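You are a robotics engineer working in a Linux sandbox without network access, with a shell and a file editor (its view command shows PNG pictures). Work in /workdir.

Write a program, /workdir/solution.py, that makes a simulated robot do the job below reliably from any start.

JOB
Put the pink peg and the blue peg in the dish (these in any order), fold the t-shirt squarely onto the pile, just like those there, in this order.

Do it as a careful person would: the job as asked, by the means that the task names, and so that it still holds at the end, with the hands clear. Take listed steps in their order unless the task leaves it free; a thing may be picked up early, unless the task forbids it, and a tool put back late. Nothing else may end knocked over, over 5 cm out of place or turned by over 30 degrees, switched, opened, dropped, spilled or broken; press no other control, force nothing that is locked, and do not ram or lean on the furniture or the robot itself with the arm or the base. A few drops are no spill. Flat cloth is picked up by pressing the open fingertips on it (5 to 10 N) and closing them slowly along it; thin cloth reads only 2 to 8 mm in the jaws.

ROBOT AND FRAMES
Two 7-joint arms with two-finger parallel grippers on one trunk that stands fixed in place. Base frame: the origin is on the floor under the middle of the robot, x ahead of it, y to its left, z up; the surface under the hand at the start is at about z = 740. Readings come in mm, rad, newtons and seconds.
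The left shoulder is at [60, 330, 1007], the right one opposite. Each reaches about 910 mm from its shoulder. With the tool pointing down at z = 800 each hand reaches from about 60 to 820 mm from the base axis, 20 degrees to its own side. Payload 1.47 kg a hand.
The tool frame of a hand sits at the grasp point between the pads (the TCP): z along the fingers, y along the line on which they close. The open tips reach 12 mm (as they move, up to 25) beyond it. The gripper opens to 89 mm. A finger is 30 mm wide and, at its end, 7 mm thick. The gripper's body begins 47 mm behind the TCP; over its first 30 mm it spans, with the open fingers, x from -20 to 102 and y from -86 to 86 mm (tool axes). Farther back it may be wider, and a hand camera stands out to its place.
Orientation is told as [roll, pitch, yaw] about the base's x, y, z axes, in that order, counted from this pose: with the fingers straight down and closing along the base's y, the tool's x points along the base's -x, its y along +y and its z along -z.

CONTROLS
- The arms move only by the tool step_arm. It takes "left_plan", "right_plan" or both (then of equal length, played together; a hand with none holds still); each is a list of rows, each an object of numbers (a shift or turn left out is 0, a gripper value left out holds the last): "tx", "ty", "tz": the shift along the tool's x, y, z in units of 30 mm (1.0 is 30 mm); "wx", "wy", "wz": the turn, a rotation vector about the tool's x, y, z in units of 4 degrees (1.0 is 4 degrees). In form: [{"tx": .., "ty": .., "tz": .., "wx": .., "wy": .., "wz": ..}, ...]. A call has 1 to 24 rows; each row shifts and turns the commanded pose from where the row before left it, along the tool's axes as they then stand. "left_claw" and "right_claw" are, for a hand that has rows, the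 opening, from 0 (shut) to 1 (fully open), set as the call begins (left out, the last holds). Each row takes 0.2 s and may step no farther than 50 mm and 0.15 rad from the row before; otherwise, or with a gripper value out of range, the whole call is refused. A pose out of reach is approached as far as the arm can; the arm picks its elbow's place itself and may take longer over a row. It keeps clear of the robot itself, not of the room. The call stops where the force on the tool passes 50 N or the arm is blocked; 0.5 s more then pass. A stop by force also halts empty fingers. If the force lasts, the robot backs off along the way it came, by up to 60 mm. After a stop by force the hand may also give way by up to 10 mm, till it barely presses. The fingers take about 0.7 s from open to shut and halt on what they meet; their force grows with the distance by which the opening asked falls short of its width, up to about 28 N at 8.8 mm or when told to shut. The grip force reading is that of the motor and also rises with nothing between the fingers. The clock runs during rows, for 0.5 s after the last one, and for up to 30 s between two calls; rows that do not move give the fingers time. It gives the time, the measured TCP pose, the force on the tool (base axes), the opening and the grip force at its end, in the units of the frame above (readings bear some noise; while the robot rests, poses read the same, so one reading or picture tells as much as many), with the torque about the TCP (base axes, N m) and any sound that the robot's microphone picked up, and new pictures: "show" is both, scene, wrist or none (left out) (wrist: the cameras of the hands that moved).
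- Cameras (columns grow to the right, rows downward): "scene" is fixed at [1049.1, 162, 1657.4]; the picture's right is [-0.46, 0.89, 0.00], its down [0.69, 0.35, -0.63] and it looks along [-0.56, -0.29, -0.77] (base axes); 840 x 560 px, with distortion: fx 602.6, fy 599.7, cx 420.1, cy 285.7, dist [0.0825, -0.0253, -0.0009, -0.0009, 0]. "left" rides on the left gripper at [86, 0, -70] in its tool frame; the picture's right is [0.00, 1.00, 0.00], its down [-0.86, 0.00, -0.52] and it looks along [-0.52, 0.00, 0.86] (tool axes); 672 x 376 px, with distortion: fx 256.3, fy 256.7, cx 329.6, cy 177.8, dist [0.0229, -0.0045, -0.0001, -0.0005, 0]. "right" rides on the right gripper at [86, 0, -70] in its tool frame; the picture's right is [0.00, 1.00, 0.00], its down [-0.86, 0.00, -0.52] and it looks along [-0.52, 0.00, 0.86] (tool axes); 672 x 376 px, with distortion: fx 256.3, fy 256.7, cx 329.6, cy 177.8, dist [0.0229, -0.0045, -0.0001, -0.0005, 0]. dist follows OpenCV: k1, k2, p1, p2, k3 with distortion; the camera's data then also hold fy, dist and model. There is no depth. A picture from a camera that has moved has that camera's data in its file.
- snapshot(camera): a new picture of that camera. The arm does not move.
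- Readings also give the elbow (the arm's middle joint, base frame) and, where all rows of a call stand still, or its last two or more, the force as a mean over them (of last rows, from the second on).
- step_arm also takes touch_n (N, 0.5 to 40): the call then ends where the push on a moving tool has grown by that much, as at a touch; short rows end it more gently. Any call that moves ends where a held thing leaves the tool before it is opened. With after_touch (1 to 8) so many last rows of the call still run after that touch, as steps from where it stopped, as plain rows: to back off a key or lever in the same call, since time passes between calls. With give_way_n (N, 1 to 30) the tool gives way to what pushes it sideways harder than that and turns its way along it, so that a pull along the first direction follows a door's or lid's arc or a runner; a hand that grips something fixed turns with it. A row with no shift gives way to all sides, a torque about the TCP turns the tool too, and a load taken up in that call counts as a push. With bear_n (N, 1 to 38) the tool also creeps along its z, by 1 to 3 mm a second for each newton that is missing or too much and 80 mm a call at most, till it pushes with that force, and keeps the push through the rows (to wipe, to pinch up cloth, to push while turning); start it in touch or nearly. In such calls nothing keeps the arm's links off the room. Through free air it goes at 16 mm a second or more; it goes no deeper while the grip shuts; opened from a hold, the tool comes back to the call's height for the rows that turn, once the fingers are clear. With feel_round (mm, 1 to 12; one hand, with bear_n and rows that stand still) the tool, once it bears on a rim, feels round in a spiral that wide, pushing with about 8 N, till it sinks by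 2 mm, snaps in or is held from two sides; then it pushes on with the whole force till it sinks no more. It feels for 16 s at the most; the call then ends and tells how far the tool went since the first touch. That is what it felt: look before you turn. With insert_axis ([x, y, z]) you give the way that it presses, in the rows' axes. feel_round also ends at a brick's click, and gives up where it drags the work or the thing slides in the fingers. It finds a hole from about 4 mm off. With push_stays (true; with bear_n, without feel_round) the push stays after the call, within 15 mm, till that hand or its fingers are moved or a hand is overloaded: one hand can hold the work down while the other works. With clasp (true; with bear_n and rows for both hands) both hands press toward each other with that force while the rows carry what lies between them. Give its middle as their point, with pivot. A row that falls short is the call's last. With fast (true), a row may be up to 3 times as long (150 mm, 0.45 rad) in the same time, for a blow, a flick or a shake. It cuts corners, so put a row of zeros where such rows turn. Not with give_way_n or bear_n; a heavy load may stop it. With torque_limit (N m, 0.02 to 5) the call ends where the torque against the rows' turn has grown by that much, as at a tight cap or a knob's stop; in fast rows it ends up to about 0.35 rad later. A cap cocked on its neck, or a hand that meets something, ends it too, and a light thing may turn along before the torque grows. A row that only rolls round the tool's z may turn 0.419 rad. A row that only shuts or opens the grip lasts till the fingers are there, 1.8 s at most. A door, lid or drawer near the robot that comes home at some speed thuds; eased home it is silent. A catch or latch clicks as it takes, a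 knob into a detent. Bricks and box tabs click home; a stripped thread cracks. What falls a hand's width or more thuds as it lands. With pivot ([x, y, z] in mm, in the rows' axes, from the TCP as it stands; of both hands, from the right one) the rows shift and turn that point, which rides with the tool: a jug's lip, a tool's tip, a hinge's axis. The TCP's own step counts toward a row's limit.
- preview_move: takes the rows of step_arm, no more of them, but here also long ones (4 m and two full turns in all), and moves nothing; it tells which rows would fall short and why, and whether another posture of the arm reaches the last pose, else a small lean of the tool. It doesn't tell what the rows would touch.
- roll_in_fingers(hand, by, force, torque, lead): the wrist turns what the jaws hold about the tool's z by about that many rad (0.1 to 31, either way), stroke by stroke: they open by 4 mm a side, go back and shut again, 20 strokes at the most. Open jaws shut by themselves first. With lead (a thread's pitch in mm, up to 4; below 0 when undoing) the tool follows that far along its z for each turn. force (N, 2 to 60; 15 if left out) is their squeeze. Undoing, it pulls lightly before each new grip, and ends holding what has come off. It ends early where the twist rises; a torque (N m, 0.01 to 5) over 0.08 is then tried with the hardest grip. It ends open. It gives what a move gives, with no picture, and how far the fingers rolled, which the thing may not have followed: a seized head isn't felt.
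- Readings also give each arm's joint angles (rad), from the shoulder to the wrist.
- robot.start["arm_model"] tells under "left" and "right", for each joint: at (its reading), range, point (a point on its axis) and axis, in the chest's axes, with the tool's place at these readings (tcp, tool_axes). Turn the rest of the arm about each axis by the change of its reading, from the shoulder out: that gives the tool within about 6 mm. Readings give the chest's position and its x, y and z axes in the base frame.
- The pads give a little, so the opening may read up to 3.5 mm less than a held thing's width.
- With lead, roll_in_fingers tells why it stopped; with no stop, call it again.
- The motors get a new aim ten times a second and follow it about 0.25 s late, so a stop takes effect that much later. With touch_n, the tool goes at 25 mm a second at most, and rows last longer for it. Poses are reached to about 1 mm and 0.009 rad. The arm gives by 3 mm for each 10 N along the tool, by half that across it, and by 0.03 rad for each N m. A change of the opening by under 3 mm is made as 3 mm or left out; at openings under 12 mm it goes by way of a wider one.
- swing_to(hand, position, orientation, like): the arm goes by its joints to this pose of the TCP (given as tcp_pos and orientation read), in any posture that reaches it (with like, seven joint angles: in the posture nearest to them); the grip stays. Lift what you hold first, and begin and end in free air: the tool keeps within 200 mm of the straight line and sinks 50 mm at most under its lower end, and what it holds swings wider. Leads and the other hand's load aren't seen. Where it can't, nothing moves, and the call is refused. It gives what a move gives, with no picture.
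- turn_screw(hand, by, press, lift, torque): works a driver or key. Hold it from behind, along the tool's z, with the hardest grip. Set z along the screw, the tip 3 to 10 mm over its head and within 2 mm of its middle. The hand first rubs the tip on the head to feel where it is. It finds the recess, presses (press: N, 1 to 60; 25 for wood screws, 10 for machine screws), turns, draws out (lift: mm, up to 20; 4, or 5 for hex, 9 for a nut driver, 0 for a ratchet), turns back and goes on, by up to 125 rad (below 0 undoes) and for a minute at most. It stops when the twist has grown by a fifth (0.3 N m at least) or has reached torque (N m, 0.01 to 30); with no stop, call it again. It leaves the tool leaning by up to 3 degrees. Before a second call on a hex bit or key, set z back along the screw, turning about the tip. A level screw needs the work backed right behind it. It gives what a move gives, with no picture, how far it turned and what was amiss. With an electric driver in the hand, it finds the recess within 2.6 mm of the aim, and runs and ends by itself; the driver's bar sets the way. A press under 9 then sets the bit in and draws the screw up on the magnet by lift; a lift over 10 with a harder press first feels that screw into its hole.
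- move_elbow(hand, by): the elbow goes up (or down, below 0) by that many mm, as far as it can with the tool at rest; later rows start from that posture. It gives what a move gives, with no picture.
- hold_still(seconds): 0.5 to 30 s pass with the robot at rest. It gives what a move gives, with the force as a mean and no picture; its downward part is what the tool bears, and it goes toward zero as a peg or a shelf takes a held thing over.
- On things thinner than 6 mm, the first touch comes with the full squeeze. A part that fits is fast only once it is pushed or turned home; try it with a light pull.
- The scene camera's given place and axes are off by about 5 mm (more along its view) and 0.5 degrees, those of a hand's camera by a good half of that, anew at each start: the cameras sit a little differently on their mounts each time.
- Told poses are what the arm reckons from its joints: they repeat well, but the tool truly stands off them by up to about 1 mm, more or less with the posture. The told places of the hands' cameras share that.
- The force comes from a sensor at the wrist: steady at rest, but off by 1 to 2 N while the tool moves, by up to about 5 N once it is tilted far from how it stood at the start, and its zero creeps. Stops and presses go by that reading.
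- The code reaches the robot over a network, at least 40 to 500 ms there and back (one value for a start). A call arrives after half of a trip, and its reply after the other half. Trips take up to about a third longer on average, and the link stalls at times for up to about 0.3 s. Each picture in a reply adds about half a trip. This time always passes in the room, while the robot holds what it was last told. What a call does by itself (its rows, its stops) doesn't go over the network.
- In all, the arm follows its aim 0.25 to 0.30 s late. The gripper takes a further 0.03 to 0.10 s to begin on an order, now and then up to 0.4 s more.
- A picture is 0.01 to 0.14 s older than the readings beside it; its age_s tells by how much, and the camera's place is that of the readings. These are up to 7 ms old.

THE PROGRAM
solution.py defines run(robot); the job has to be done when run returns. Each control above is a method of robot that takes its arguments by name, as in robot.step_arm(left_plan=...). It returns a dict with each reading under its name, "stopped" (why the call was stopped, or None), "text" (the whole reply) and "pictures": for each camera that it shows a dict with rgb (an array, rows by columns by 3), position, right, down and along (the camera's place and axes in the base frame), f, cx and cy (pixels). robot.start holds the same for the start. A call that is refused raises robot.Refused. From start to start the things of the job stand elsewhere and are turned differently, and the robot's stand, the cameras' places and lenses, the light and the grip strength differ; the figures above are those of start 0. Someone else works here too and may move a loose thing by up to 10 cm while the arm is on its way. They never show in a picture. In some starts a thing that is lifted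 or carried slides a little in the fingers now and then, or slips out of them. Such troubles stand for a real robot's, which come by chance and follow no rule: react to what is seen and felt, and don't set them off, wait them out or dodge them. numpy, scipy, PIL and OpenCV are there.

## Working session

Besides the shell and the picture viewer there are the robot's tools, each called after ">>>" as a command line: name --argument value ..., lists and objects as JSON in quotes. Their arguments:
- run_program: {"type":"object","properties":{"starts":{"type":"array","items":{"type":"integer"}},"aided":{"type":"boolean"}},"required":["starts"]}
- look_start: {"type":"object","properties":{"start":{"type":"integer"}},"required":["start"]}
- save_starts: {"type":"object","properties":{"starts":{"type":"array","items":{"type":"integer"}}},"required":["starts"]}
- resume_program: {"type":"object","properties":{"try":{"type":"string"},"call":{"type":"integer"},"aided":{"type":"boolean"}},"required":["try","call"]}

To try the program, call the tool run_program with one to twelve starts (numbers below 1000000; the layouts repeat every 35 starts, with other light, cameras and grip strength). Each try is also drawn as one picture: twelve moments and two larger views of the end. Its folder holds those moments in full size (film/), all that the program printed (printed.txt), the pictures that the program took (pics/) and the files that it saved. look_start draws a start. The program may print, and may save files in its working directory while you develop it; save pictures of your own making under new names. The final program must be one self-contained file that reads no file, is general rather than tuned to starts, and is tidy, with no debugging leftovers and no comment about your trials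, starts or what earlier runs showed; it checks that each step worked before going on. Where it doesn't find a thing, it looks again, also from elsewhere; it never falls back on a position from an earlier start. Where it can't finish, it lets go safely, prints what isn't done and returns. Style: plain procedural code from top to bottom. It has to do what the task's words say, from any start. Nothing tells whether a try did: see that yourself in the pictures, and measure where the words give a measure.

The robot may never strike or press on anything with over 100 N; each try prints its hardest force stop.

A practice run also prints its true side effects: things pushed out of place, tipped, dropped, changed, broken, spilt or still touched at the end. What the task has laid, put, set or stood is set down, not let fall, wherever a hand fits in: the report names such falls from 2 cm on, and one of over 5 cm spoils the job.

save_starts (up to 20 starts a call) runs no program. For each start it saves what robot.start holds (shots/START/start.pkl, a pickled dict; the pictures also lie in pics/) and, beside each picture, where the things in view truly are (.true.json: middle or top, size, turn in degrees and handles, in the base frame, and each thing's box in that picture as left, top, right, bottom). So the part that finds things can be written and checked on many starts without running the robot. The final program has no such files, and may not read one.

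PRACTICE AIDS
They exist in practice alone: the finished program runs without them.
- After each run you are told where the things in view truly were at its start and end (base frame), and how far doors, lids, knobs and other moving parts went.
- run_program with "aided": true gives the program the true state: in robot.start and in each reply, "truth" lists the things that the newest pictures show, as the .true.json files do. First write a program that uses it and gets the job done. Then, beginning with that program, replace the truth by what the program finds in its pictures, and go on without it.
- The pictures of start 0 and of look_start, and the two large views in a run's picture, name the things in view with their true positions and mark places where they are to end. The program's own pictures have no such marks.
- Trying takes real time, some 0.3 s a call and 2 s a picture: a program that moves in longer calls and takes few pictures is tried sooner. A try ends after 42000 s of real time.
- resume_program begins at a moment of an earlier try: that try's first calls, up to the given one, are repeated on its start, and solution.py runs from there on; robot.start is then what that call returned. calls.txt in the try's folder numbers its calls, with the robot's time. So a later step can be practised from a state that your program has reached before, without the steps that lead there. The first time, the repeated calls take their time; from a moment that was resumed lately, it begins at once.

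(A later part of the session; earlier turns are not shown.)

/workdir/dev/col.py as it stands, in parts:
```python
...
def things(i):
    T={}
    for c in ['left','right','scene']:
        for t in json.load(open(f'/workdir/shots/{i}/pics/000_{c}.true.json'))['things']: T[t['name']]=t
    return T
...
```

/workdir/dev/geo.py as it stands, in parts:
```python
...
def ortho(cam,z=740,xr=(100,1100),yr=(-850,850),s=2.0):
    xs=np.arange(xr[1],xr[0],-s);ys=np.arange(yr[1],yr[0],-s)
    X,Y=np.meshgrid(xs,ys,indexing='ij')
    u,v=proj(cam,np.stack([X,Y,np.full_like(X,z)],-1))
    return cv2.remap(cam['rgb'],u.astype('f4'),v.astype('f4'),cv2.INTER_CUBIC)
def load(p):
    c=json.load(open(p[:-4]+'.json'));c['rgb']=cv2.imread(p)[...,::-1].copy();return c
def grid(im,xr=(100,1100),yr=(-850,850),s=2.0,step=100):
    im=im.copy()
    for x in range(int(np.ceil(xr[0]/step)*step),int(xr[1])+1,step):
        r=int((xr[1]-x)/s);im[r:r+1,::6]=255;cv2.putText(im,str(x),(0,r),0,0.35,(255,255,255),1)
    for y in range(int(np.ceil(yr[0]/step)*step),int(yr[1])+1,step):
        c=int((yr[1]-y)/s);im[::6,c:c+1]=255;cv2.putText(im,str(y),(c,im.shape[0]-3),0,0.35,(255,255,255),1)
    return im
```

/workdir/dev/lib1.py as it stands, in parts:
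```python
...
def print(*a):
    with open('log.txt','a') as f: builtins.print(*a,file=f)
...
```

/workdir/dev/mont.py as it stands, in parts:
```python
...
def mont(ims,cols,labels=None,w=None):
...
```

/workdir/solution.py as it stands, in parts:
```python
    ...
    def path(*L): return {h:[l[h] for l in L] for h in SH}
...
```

```bash
cd /workdir; ls; ls runs | tail -30; cat dev/lib1.py; cat solution.py
```

```text
dev
pics
runs
shots
solution.py
start0
viz
004_start245
004_start280
004_start315
004_start35
004_start350
004_start385
004_start70
005_start0
005_start105
005_start140
005_start175
005_start210
005_start245
005_start280
005_start315
005_start35
005_start350
005_start70
006_start0
006_start105
006_start140
006_start175
006_start210
006_start245
006_start280
006_start315
006_start35
006_start350
006_start385
006_start70
import time, os, builtins, numpy as np, cv2
from scipy.spatial.transform import Rotation as Rot
R0=np.diag([-1.,1.,-1.])
SH={'left':np.array([60.,330,1007]),'right':np.array([60.,-330,1007])}
S={}
def print(*a):
    with open('log.txt','a') as f: builtins.print(*a,file=f)
def start_no(): return int(os.getcwd().split('start')[-1].split('_')[0])
def init(robot):
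    S['robot']=robot; S['r']=robot.start; S['n']=0; S['truth']={}; keep(robot.start)
def keep(r):
    for t in r.get('truth') or []: S['truth'][t['name']]=t
def call(name,**k):
    t=time.time()
    r=getattr(S['robot'],name)(**k); S['n']+=1; keep(r)
    if 'left_tcp_pos' in r: S['r']=r
    print('#%d %s t=%.1f real=%.0f'%(S['n'],name,S['r']['t'],time.time()-t),*[f"{h[0]} {np.round(r[h+'_tcp_pos'],1).tolist()} F{r[h+'_wrist_force']} w{r[h+'_gripper_width']}" for h in SH if h+'_plan' in k],(r.get('stopped') or '')[:90])
    return r
def wrap(a): return (a+180)%360-180
def azim(v): return float(np.degrees(np.arctan2(v[1],v[0])))
def unit(a): return np.array([np.cos(np.radians(a)),np.sin(np.radians(a))])
def rot(psi,lean):
    return Rot.from_rotvec([lean[1],-lean[0],0],degrees=True).as_matrix()@Rot.from_euler('z',psi-180,degrees=True).as_matrix()@R0
def where(h):
    r=S['r']; p=np.array(r[h+'_tcp_pos'],float); R=Rot.from_euler('xyz',r[h+'_orientation']).as_matrix()@R0
    z=R[:,2]; t=np.degrees(np.arccos(np.clip(-z[2],-1,1))); lean=z[:2]/max(np.linalg.norm(z[:2]),1e-9)*t
    psi=azim((Rot.from_rotvec([lean[1],-lean[0],0],degrees=True).as_matrix().T@R)[:,0])
    guess=azim(p-SH[h])+np.degrees(r[h+'_joint angles'][6])*(1 if h=='left' else -1)
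    return np.array([*p,guess+wrap(psi-guess),*lean])
def stretch_of(h,p,lean):
    z=rot(0,lean)[:,2]; d=np.array(p)-247*z-SH[h]; a=d@z
    return np.hypot(a,np.linalg.norm(d-a*z)-76)
def aim(h,p,psi,lean=None,along=None):
    p=np.array(p,float); phi=azim(p-SH[h]); psi=phi+wrap(psi-phi)
    if lean is None:
        u=unit(phi if along is None else along)
        ts=np.arange(0,80,2.5); s=np.array([stretch_of(h,p,u*t) for t in ts])
        lean=u*ts[np.argmax(s<=625) if s.min()<=625 else np.argmin(s)]
    return np.array([*p,psi,*lean])
def go(left=None,right=None,step=45,hold=0,**k):
    W={h:np.atleast_2d(w) for h,w in (('left',left),('right',right)) if w is not None}
    cur={h:where(h) for h in W}; path={h:[cur[h].copy()] for h in W}
    for h in W:
        f=np.array(S['r'][h+'_wrist_force'])
        if f[2]>2.5: path[h][0][2]-=0.3*f[2]
    lim=3 if k.get('fast') else 1
    for i in range(len(next(iter(W.values())))):
        n=1
        for h in W:
            d=W[h][i]-cur[h]
            n=max(n,int(np.ceil(max(np.linalg.norm(d[:3])/step,(abs(d[3])+np.linalg.norm(d[4:]))/8/lim))))
        for h in W:
            path[h]+=[cur[h]+(W[h][i]-cur[h])*j/n for j in range(1,n+1)]; cur[h]=W[h][i]
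    rows={}
    for h in W:
        rows[h]=[]
        for a,b in zip(path[h],path[h][1:]):
            A,B=rot(a[3],a[4:]),rot(b[3],b[4:])
            v=[*(A.T@(b[:3]-a[:3])/30),*(Rot.from_matrix(A.T@B).as_rotvec(degrees=True)/4)]
            rows[h].append(dict(zip(('tx','ty','tz','wx','wy','wz'),map(float,v))))
        rows[h]+=[{'tx':0.0}]*hold
    n=len(next(iter(rows.values()))); show=k.pop('show',None)
    for a in range(0,n,24):
        kk=dict(k)
        if show and a+24>=n: kk['show']=show
        r=call('step_arm',**{h+'_plan':rows[h][a:a+24] for h in W},**kk)
        if r['stopped']: break
    for h in W:
        e=np.linalg.norm(where(h)[:3]-cur[h][:3])
        if e>8 and not r['stopped']: print('   SHORT',h,round(e),np.round(cur[h]).tolist(),np.round(where(h)).tolist(),r[h+'_joint angles'])
    return r
def up(p,dz): return p+np.array([0,0,dz,0,0,0.])
def ext(w): return float(np.interp(w,[0,17.6,30.8,44.9,66.9,88.9],[24.2,25.1,24.9,23.6,19.5,12]))
def tip_aim(h,xy,z,close,side=None,w=44):
    """tool pose with the fingertips' lowest edge at xy,z, closing along azimuth close"""
    phi=azim(np.array(xy)-SH[h][:2])
    psi=min((close+90,close-90),key=lambda a:abs(wrap(a-(phi if side is None else side))))
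    out=psi if abs(wrap(psi-phi))<90 else psi+180
    for t in np.arange(0,56,2.5):
        lean=unit(out)*t; R=rot(psi,lean); x=R[:,0]
        p=np.array([*xy,z])-R[:,2]*ext(w)+np.sign(x[2])*x*min(1,abs(x[2])*8)*10
        if stretch_of(h,p,lean)<=628: break
    return np.array([*p,phi+wrap(psi-phi),*lean])
def pinch(T,opening=0.5,press=2.0,show=None,clear=70):
    go(**{h:[up(T[h],clear),up(T[h],13)] for h in T},**{h+'_claw':opening for h in T})
    for h in T: go(**{h:up(T[h],-6)},step=5,touch_n=3)
    go(**{h:up(where(h),-press) for h in T})
    return call('step_arm',**{h+'_plan':[{'tx':0.0}] for h in T},**{h+'_claw':0 for h in T},**({'show':show} if show else {}))
def truth():
    t=S['truth']['red t-shirt']; print('   ',{k:np.array(t[k]).astype(int).tolist() for k in('own_corners','neck','top_z')},t['lies_open']); return t
import sys,os; sys.path.insert(0,'/workdir/dev')
from lib1 import *
def run(robot):
    init(robot); v=start_no()//35
    go(right=aim('right',[560,-380,950],0),left=aim('left',[400,380,1000],60))
    pinch({'right':tip_aim('right',[628,-405],740,90)})
    p=where('right')
    zd=[800,850,900][v%3]
    go(right=[p+[0,30,zd-770,0,0,0],aim('right',[560,-100,zd],-20),aim('right',[540,110,800],-40),aim('right',[530,140,772],-40)],step=45)
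    go(right=[up(where('right'),3)]*2+[aim('right',[520,100,900],-40),aim('right',[470,-80,1080],0,[20,0])],right_claw=0.6,show='both')
    t=truth(); oc=np.array(t['own_corners'])[:,:2]
    cA=[0,0,0,0,0,0,45,45,45,90,90,90][v]
    T={'left':tip_aim('left',oc[3],740,30,side=100),'right':tip_aim('right',oc[2],740,cA,side=-60)}
    pinch(T,show='both'); truth()
    yc=-10
    def both(x,z,half,lean=None): return dict(left=aim('left',[x,yc+half,z],90,lean),right=aim('right',[x,yc-half,z],-90,lean))
    def path(*L): return {h:[l[h] for l in L] for h in SH}
    go(**path(both(600,950,170),both(600,1220,200,[35,0])),show='both'); truth()
    half=200
    for k in range(8):
        half+=8
        r=go(**both(600,1220,half,[35,0]))
        if (r['right_wrist_force'][1]-r['left_wrist_force'][1])/2>[2,4,1.5,3][v%4]: break
    call('snapshot',camera='scene'); truth(); print('half',half)
    if v%2:
        go(**path(*[both(680,1220,half-5,[35,0]),both(540,1220,half-5,[35,0])]*2),step=140,fast=True,show='scene'); truth()
    half-=[3,3,15,15][v%4]
    st=[45,45,30,45,45,30,45,45,30,45,45,30][v]
    go(**path(both(780,1190,half,[50,0]),both(700,1120,half,[35,0]),both(400,830,half,[15,0]),both(290,772,half,[0,0])),step=st,show='scene'); truth()
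    L,R=where('left'),where('right')
    go(left=[L,L,up(L,100),aim('left',[350,330,1150],0,[10,0])],right=[R,R,up(R,100),aim('right',[430,-60,1200],0,[20,0])],left_claw=1,right_claw=1,show='both'); truth()
    go(right=aim('right',[330,-30,1200],0,[25,0]),show='both'); truth()
    call('hold_still',seconds=2)
    call('hold_still',seconds=2)
```

```bash
cd /workdir; cat dev/geo.py dev/mont.py dev/crop.py dev/col.py; ls viz; ls runs/006_start0 2>/dev/null; ls runs/006_start0/pics | head -50
```

```text
import numpy as np,cv2,json
def proj(cam,P):
    P=np.asarray(P,float);D=P-np.asarray(cam['position'])
    z=D@np.asarray(cam['along']);x=(D@np.asarray(cam['right']))/z;y=(D@np.asarray(cam['down']))/z
    k1,k2,p1,p2,k3=cam.get('dist',[0]*5);r2=x*x+y*y;g=1+r2*(k1+r2*(k2+r2*k3))
    xd=x*g+2*p1*x*y+p2*(r2+2*x*x);yd=y*g+p1*(r2+2*y*y)+2*p2*x*y
    u=cam['cx']+cam['f']*xd;v=cam['cy']+cam.get('fy',cam['f'])*yd
    bad=(z<=1)|(r2>2.8)
    return np.where(bad,-1e4,u),np.where(bad,-1e4,v)
def ortho(cam,z=740,xr=(100,1100),yr=(-850,850),s=2.0):
    xs=np.arange(xr[1],xr[0],-s);ys=np.arange(yr[1],yr[0],-s)
    X,Y=np.meshgrid(xs,ys,indexing='ij')
    u,v=proj(cam,np.stack([X,Y,np.full_like(X,z)],-1))
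    return cv2.remap(cam['rgb'],u.astype('f4'),v.astype('f4'),cv2.INTER_CUBIC)
def load(p):
    c=json.load(open(p[:-4]+'.json'));c['rgb']=cv2.imread(p)[...,::-1].copy();return c
def grid(im,xr=(100,1100),yr=(-850,850),s=2.0,step=100):
    im=im.copy()
    for x in range(int(np.ceil(xr[0]/step)*step),int(xr[1])+1,step):
        r=int((xr[1]-x)/s);im[r:r+1,::6]=255;cv2.putText(im,str(x),(0,r),0,0.35,(255,255,255),1)
    for y in range(int(np.ceil(yr[0]/step)*step),int(yr[1])+1,step):
        c=int((yr[1]-y)/s);im[::6,c:c+1]=255;cv2.putText(im,str(y),(c,im.shape[0]-3),0,0.35,(255,255,255),1)
    return im
import sys,cv2,numpy as np
def mont(ims,cols,labels=None,w=None):
    out=[]
    for i,im in enumerate(ims):
        if isinstance(im,str): im=cv2.imread(im)
        if w: im=cv2.resize(im,(w,int(im.shape[0]*w/im.shape[1])),interpolation=cv2.INTER_AREA if w<im.shape[1] else cv2.INTER_CUBIC)
        im=im.copy()
        if labels is not None:
            cv2.putText(im,str(labels[i]),(4,16),0,0.55,(0,0,0),3);cv2.putText(im,str(labels[i]),(4,16),0,0.55,(255,255,255),1)
        out.append(im)
    H=max(i.shape[0] for i in out);W=max(i.shape[1] for i in out)
    rows=(len(out)+cols-1)//cols
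    M=np.zeros((H*rows,W*cols,3),np.uint8)
    for k,im in enumerate(out):
        r,c=divmod(k,cols);M[r*H:r*H+im.shape[0],c*W:c*W+im.shape[1]]=im
    return M
if __name__=='__main__':
    o,cols,w=sys.argv[1],int(sys.argv[2]),int(sys.argv[3])
    fs=sys.argv[4:]
    cv2.imwrite(o,mont(fs,cols,[f.split('/')[-1][:-4] for f in fs],w or None))
import sys,glob;sys.path.insert(0,'/workdir/dev')
from mont import *
def redcrop(f,size=330):
    im=cv2.imread(f).astype(float)+8
    m=((im[...,2]/im[...,1]>1.7)&(im[...,0]/im[...,1]>0.8)&(im[...,2]>70)).astype('u1')
    n,l,st,c=cv2.connectedComponentsWithStats(cv2.morphologyEx(m,cv2.MORPH_OPEN,np.ones((3,3))))
    if n<2: return cv2.imread(f)[:size,:size]
    k=1+np.argmax(st[1:,4]);x,y,w,h=st[k,:4];cx=x+w//2;cy=y+h//2
    im=cv2.copyMakeBorder(cv2.imread(f),size,size,size,size,0)
    return im[cy+size-size//2:cy+size+size//2,cx+size-size//2:cx+size+size//2]
import sys;sys.path.insert(0,'/workdir/dev')
from geo import *
import pickle
def things(i):
    T={}
    for c in ['left','right','scene']:
        for t in json.load(open(f'/workdir/shots/{i}/pics/000_{c}.true.json'))['things']: T[t['name']]=t
    return T
if __name__=='__main__':
    D={}
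    for i in range(40):
        T=things(i);d=pickle.load(open(f'shots/{i}/start.pkl','rb'))
        for cn,cam in d['pictures'].items():
            im=np.log(cv2.GaussianBlur(cam['rgb'].astype('f4'),(0,0),0.8)+6)
            def at(P):
                u,v=proj(cam,np.array(P,float))
                if not(3<u<im.shape[1]-3 and 3<v<(im.shape[0]-3 if cn=='scene' else 215)): return None
                c=im[int(v+.5),int(u+.5)];return np.array([c[0]-c[1],c[2]-c[1],c[1]])
            y=T['folded yellow t-shirt']['centre']
            ref=[at([x,y[1]+dy,740]) for x in (300,400,500,600,700) for dy in (200,300,400)];ref=[r for r in ref if r is not None]
            if len(ref)<3: continue
            ref=np.median(ref,0);D.setdefault('ref',[]).append(ref)
            pts={'yellow':[y[0],y[1],782],'red':np.add(T['red t-shirt']['centre'],[0,0,50]),'dish':T['line dish']['top']}
            for k in('pink peg','blue peg'):
                if k in T:
                    a=np.radians(T[k]['yaw']);pts[k]=np.add(T[k]['centre'],[30*np.cos(a),30*np.sin(a),3])
            if 'wooden mat' in T: pts['mat']=T['wooden mat']['centre']
            for k,P in pts.items():
                c=at(P)
                if c is not None: D.setdefault(k,[]).append(c-ref)
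    for k,v in D.items():
        print(k,len(v),np.round(np.percentile(v,[3,15,50,85,97],axis=0).T,2).tolist())
a.jpg
b.jpg
s0.jpg
s1.jpg
s2.jpg
calls.txt
film
film.png
log.txt
pics
printed.txt
solution.py
000_left.json
000_left.png
000_right.json
000_right.png
000_scene.json
000_scene.png
011_right.json
011_right.png
011_scene.json
011_scene.png
017_left.json
017_left.png
017_right.json
017_right.png
017_scene.json
017_scene.png
018_left.json
018_left.png
018_right.json
018_right.png
018_scene.json
018_scene.png
023_scene.json
023_scene.png
024_scene.json
024_scene.png
025_left.json
025_left.png
025_right.json
025_right.png
025_scene.json
025_scene.png
026_right.json
026_right.png
026_scene.json
026_scene.png
```

View /workdir/start0/pics/000_scene.png

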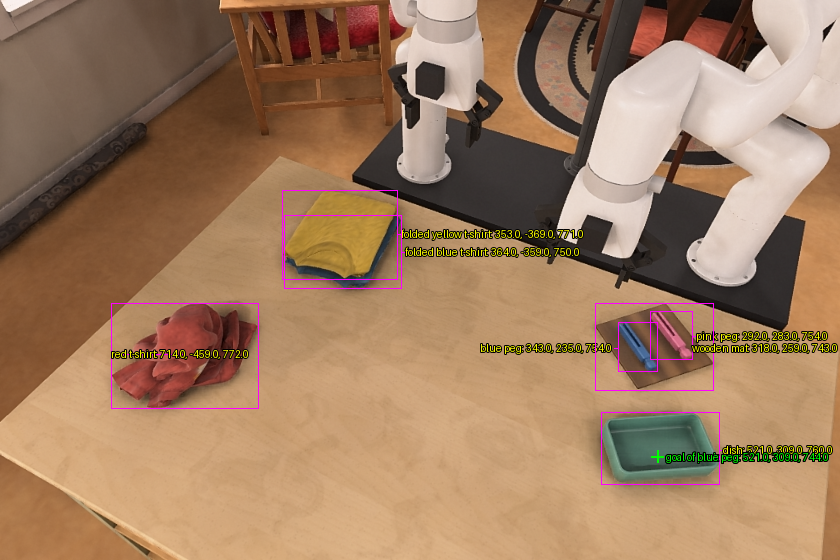

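```bash
cd /workdir; python -c "
import sys;sys.path.insert(0,'dev')
from geo import *;from mont import *
ims=[]
for s in [0,35,70,105,140,175]:
    import glob
    f=sorted(glob.glob(f'runs/006_start{s}/pics/*_right.png'))[-1]
    ims.append(grid(ortho(load(f),745,(150,750),(-450,450),1.5),(150,750),(-450,450),1.5)[...,::-1])
cv2.imwrite('viz/a.jpg',mont(ims,3))
"; cat runs/006_start0/log.txt | cut -c1-200; cat start0/pics/000_scene.true.json 2>/dev/null | head -c 2500; cat shots/0/pics/000_scene.true.json | head -c 3500
```

```text
#1 step_arm t=5.5 real=9 l [410.7, 321.2, 1004.3] F[0.0, -0.1, -0.2] w88.7 r [515.0, -328.7, 987.3] F[-0.2, -0.3, 0.0] w88.7 
#2 step_arm t=7.7 real=4 l [400.5, 379.7, 998.8] F[0.0, 0.0, -0.1] w88.7 r [559.6, -380.5, 951.3] F[-0.1, 0.6, -0.2] w88.7 
#3 step_arm t=9.6 real=11 r [628.4, -405.4, 776.4] F[0.1, 0.1, 0.2] w44.1 
#4 step_arm t=11.1 real=25 r [628.3, -405.1, 769.9] F[0.3, 0.0, 1.6] w44.1 stopped in row 4 (right hand): the force on the tool changed by as much as was asked; the 
#5 step_arm t=12.1 real=20 r [628.9, -404.8, 769.4] F[0.1, 0.2, 3.0] w44.1 
#6 step_arm t=14.2 real=66 r [629.2, -405.4, 770.2] F[-0.7, -0.5, 5.4] w4.0 
#7 step_arm t=18.6 real=158 r [528.8, 140.1, 773.7] F[-0.2, -0.2, 0.2] w4.0 
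#8 step_arm t=21.9 real=42 r [470.3, -79.8, 1080.4] F[0.3, 0.0, -0.9] w53.2 
    {'own_corners': [[500, -111, 742], [557, -65, 745], [647, -117, 742], [531, 135, 741]], 'neck': [653, -13, 747], 'top_z': 822} 0.29
#9 step_arm t=26.9 real=36 l [529.9, 134.2, 776.9] F[0.0, 0.1, 0.1] w44.5 r [647.1, -117.1, 777.9] F[-0.1, -0.2, -0.3] w44.5 
#10 step_arm t=28.4 real=41 l [531.3, 134.2, 769.2] F[0.4, -0.1, 1.8] w44.5 stopped in row 4 (left hand): the force on the tool changed by as much as was asked; the c
#11 step_arm t=30.2 real=59 r [647.6, -116.9, 765.6] F[0.1, -0.3, 1.3] w44.5 stopped in row 5 (right hand): the force on the tool changed by as much as was asked; the 
#12 step_arm t=31.2 real=35 l [531.5, 134.1, 768.7] F[0.0, 0.6, 3.5] w44.5 r [647.7, -116.9, 765.4] F[-0.1, -0.3, 2.9] w44.5 
#13 step_arm t=37.0 real=264 l [531.1, 132.7, 769.8] F[-0.9, -0.4, 5.6] w7.2 r [647.4, -116.5, 766.6] F[-1.2, -0.3, 4.9] w2.9 
    {'own_corners': [[499, -109, 742], [557, -63, 745], [647, -108, 741], [530, 137, 748]], 'neck': [653, -13, 746], 'top_z': 822} 0.27
#14 step_arm t=41.2 real=170 l [602.5, 191.9, 1218.4] F[0.5, -0.5, 0.5] w6.8 r [600.6, -207.4, 1217.6] F[0.7, -0.7, -0.6] w2.9 
    {'own_corners': [[629, 202, 926], [594, -92, 886], [615, -199, 1196], [615, 195, 1201]], 'neck': [629, 19, 1092], 'top_z': 1222} 0.16
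#15 step_arm t=42.9 real=57 l [600.4, 197.6, 1220.1] F[0.5, -0.7, 0.5] w6.8 r [600.0, -218.1, 1220.2] F[1.2, -0.4, -0.7] w2.9 
#16 step_arm t=43.9 real=29 l [599.6, 205.8, 1220.4] F[0.6, -1.1, 0.5] w6.8 r [600.1, -225.6, 1220.1] F[0.7, 0.6, -0.8] w2.9 
#17 step_arm t=44.9 real=30 l [599.7, 213.2, 1220.2] F[0.6, -2.5, 0.4] w6.8 r [599.9, -233.8, 1220.0] F[0.7, 1.5, -0.8] w2.9 
#18 step_arm t=45.9 real=31 l [600.0, 220.6, 1219.7] F[0.6, -3.9, 0.4] w6.8 r [600.1, -240.4, 1219.7] F[0.8, 3.4, -0.5] w2.9 
#19 snapshot t=45.9 real=11 
    {'own_corners': [[614, 185, 931], [595, -103, 923], [615, -232, 1199], [613, 224, 1202]], 'neck': [621, 8, 1126], 'top_z': 1218} 0.15
half 232
#20 step_arm t=51.4 real=167 l [293.2, 217.7, 776.6] F[1.9, -1.2, 8.8] w6.8 r [289.4, -240.8, 772.2] F[-0.2, 2.8, 0.1] w2.9 
    {'own_corners': [[543, 199, 750], [559, -117, 742], [289, -232, 746], [294, 221, 755]], 'neck': [369, 4, 746], 'top_z': 773} 0.64
#21 step_arm t=56.1 real=50 l [351.3, 331.2, 1147.9] F[0.3, -0.1, 0.1] w88.7 r [430.7, -58.4, 1200.0] F[0.9, -0.3, -0.4] w88.7 
    {'own_corners': [[548, 209, 744], [541, -113, 742], [273, -176, 755], [311, 227, 763]], 'neck': [368, 27, 746], 'top_z': 784} 0.66
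#22 step_arm t=57.9 real=5 r [330.2, -30.4, 1198.8] F[0.9, -0.2, -0.4] w88.7 
    {'own_corners': [[548, 209, 744], [541, -113, 742], [273, -176, 755], [311, 227, 763]], 'neck': [368, 27, 746], 'top_z': 784} 0.66
#23 hold_still t=60.9 real=5 
#24 hold_still t=63.7 real=5 
{"time_s": 0.0, "things": [{"name": "pink peg", "centre": [292.0, 283.0, 754.0], "size": [100.0, 16.0, 16.0], "yaw": -133.0, "tilt": 0, "foot_top_z": [746.0, 762.0], "box": [650, 311, 692, 359]}, {"name": "line dish", "top": [521.0, 309.0, 744.0], "size": [142.0, 82.0], "yaw": -58.0}, {"name": "blue peg", "centre": [343.0, 235.0, 754.0], "size": [100.0, 16.0, 16.0], "yaw": -133.0, "tilt": 0, "foot_top_z": [746.0, 762.0], "box": [618, 322, 657, 371]}, {"name": "red t-shirt", "centre": [714.0, -459.0, 772.0], "corners": [[601.0, -454.0, 744.0], [805.0, -548.0, 748.0], [822.0, -459.0, 742.0], [609.0, -397.0, 743.0]], "top_z": 851.0, "own_corners": [[643.0, -495.0, 741.0], [706.0, -459.0, 741.0], [799.0, -530.0, 741.0], [633.0, -411.0, 741.0]], "lies_open": 0.21, "neck": [800.0, -446.0, 745.0], "box": [111, 303, 258, 408]}, {"name": "dish", "centre": [521.0, 309.0, 760.0], "size": [150.0, 90.0, 40.0], "yaw": -58.0, "tilt": 0, "foot_top_z": [740.0, 780.0], "box": [601, 412, 719, 484]}, {"name": "wooden mat", "centre": [318.0, 259.0, 743.0], "size": [140.0, 150.0, 6.0], "yaw": -133.0, "tilt": 0, "foot_top_z": [740.0, 746.0], "box": [595, 303, 713, 390]}, {"name": "folded yellow t-shirt", "centre": [353.0, -369.0, 771.0], "size": [189.0, 229.0, 21.0], "yaw": -82.0, "tilt": 0, "foot_top_z": [761.0, 782.0], "box": [282, 190, 397, 279]}, {"name": "folded blue t-shirt", "centre": [364.0, -359.0, 750.0], "size": [189.0, 229.0, 21.0], "yaw": -85.0, "tilt": 0, "foot_top_z": [738.0, 762.0], "box": [284, 215, 401, 288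]}]}
```

View /workdir/viz/a.jpg

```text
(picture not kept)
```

```bash
cd /workdir; python -c "
import sys;sys.path.insert(0,'dev')
from col import *
for i in range(35):
    T=things(i);y=T['folded yellow t-shirt'];r=T['red t-shirt'];d=T.get('dish',{});m=T.get('wooden mat',{})
    f=lambda t:[int(v) for v in t.get('centre',[0,0])[:2]]+[int(t.get('yaw',0))]
    print(i,'pile',f(y),'heap',f(r)[:2],'A,B',[[int(v) for v in c[:2]] for c in r['own_corners'][2:]],'dish',f(d),'mat',f(m))
"
```

```text
0 pile [353, -369, -82] heap [714, -459] A,B [[799, -530], [633, -411]] dish [521, 309, -58] mat [318, 259, -133]
1 pile [385, -436, -87] heap [793, -503] A,B [[867, -585], [719, -444]] dish [581, 273, -75] mat [390, 294, 39]
2 pile [340, -440, -93] heap [706, -469] A,B [[767, -561], [643, -399]] dish [559, 244, -65] mat [357, 204, 170]
3 pile [384, -492, -95] heap [682, -564] A,B [[766, -637], [603, -514]] dish [533, 175, -61] mat [327, 198, -101]
4 pile [374, -331, -112] heap [705, -361] A,B [[767, -452], [640, -292]] dish [0, 0, 0] mat [308, 306, -177]
5 pile [403, -331, -87] heap [731, -473] A,B [[781, -571], [675, -396]] dish [553, 301, -69] mat [344, 228, 64]
6 pile [396, -109, -86] heap [697, -201] A,B [[732, -306], [655, -117]] dish [0, 0, 0] mat [357, 587, -108]
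7 pile [449, -283, -101] heap [748, -443] A,B [[776, -550], [710, -357]] dish [0, 0, 0] mat [367, 355, -32]
8 pile [388, 10, -74] heap [693, -12] A,B [[755, -104], [628, 57]] dish [0, 0, 0] mat [0, 0, 0]
9 pile [386, -486, -95] heap [628, -569] A,B [[679, -667], [572, -494]] dish [536, 128, -94] mat [316, 171, 135]
10 pile [387, -454, -108] heap [706, -523] A,B [[731, -631], [672, -436]] dish [531, 236, -104] mat [329, 205, -61]
11 pile [330, -396, -92] heap [694, -474] A,B [[749, -570], [634, -401]] dish [527, 271, -80] mat [314, 200, -103]
12 pile [431, -332, -98] heap [761, -373] A,B [[802, -475], [712, -292]] dish [609, 297, -103] mat [398, 380, 31]
13 pile [417, -334, -112] heap [748, -454] A,B [[764, -563], [719, -364]] dish [540, 284, -118] mat [343, 255, -9]
14 pile [352, -591, -103] heap [719, -598] A,B [[784, -688], [653, -531]] dish [487, 82, -98] mat [305, 149, -114]
15 pile [454, -320, -59] heap [755, -431] A,B [[804, -530], [701, -354]] dish [565, 262, -111] mat [382, 350, 3]
16 pile [361, -293, -85] heap [682, -352] A,B [[699, -461], [653, -262]] dish [489, 312, -82] mat [318, 315, 29]
17 pile [336, -476, -94] heap [722, -566] A,B [[731, -676], [700, -474]] dish [546, 217, -64] mat [305, 244, 120]
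18 pile [402, -398, -76] heap [725, -401] A,B [[777, -499], [668, -326]] dish [566, 234, -117] mat [377, 304, 8]
19 pile [411, -578, -71] heap [711, -599] A,B [[735, -707], [677, -511]] dish [557, 101, -79] mat [343, 149, -17]
20 pile [430, -371, -117] heap [735, -440] A,B [[813, -518], [659, -384]] dish [579, 305, -94] mat [364, 340, 83]
21 pile [453, -343, -96] heap [685, -410] A,B [[725, -513], [638, -328]] dish [551, 272, -68] mat [363, 335, -96]
22 pile [350, -433, -77] heap [733, -543] A,B [[751, -651], [703, -453]] dish [520, 275, -97] mat [345, 179, 92]
23 pile [353, -319, -96] heap [712, -413] A,B [[724, -523], [688, -322]] dish [544, 271, -106] mat [301, 376, -162]
24 pile [364, -353, -80] heap [687, -445] A,B [[740, -541], [629, -370]] dish [457, 294, 96] mat [302, 218, -89]
25 pile [354, -176, -102] heap [739, -283] A,B [[750, -393], [716, -192]] dish [551, 416, -69] mat [353, 393, -96]
26 pile [331, -109, -82] heap [640, -160] A,B [[710, -245], [570, -97]] dish [547, 572, -76] mat [355, 547, 36]
27 pile [349, -295, -97] heap [633, -376] A,B [[679, -476], [582, -297]] dish [511, 389, -93] mat [334, 357, -44]
28 pile [334, -330, -94] heap [716, -403] A,B [[751, -508], [673, -319]] dish [0, 0, 0] mat [298, 340, 79]
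29 pile [431, 8, -60] heap [727, -136] A,B [[812, -207], [646, -87]] dish [0, 0, 0] mat [367, 547, -20]
30 pile [433, -355, -116] heap [698, -401] A,B [[782, -473], [618, -351]] dish [561, 275, -113] mat [357, 259, -61]
31 pile [378, 53, -114] heap [666, 8] A,B [[679, -102], [641, 99]] dish [0, 0, 0] mat [330, 740, -85]
32 pile [435, -405, -92] heap [755, -572] A,B [[795, -675], [708, -490]] dish [561, 186, -79] mat [381, 154, -83]
33 pile [375, -276, -110] heap [730, -404] A,B [[799, -490], [660, -340]] dish [490, 335, -95] mat [311, 308, -116]
34 pile [449, -196, -99] heap [743, -240] A,B [[771, -347], [705, -154]] dish [0, 0, 0] mat [389, 552, 17]
```

```bash
cd /workdir; python -c "
import sys;sys.path.insert(0,'dev')
from geo import *;from mont import *
import glob,re
ims=[]
for s in [0,35,70,105,140,175,210,245]:
    f=sorted(glob.glob(f'runs/006_start{s}/pics/*_right.png'))[1]
    xr,yr=(400,800),(-280,220)
    im=grid(ortho(load(f),750,xr,yr,1.1),xr,yr,1.1)[...,::-1].copy()
    L=[l for l in open(f'runs/006_start{s}/log.txt') if 'own_corners' in l][0]
    d=eval(L[L.index('{'):L.index('}')+1])
    for k,p in enumerate(d['own_corners']+[d['neck']]):
        c=(int((yr[1]-p[1])/1.1),int((xr[1]-p[0])/1.1));cv2.circle(im,c,3,(0,255,255),-1);cv2.putText(im,'01ABN'[k],c,0,0.5,(0,255,255),1)
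    ims.append(im)
cv2.imwrite('viz/a.jpg',mont(ims,4))
"
```

```text
(no output)
```

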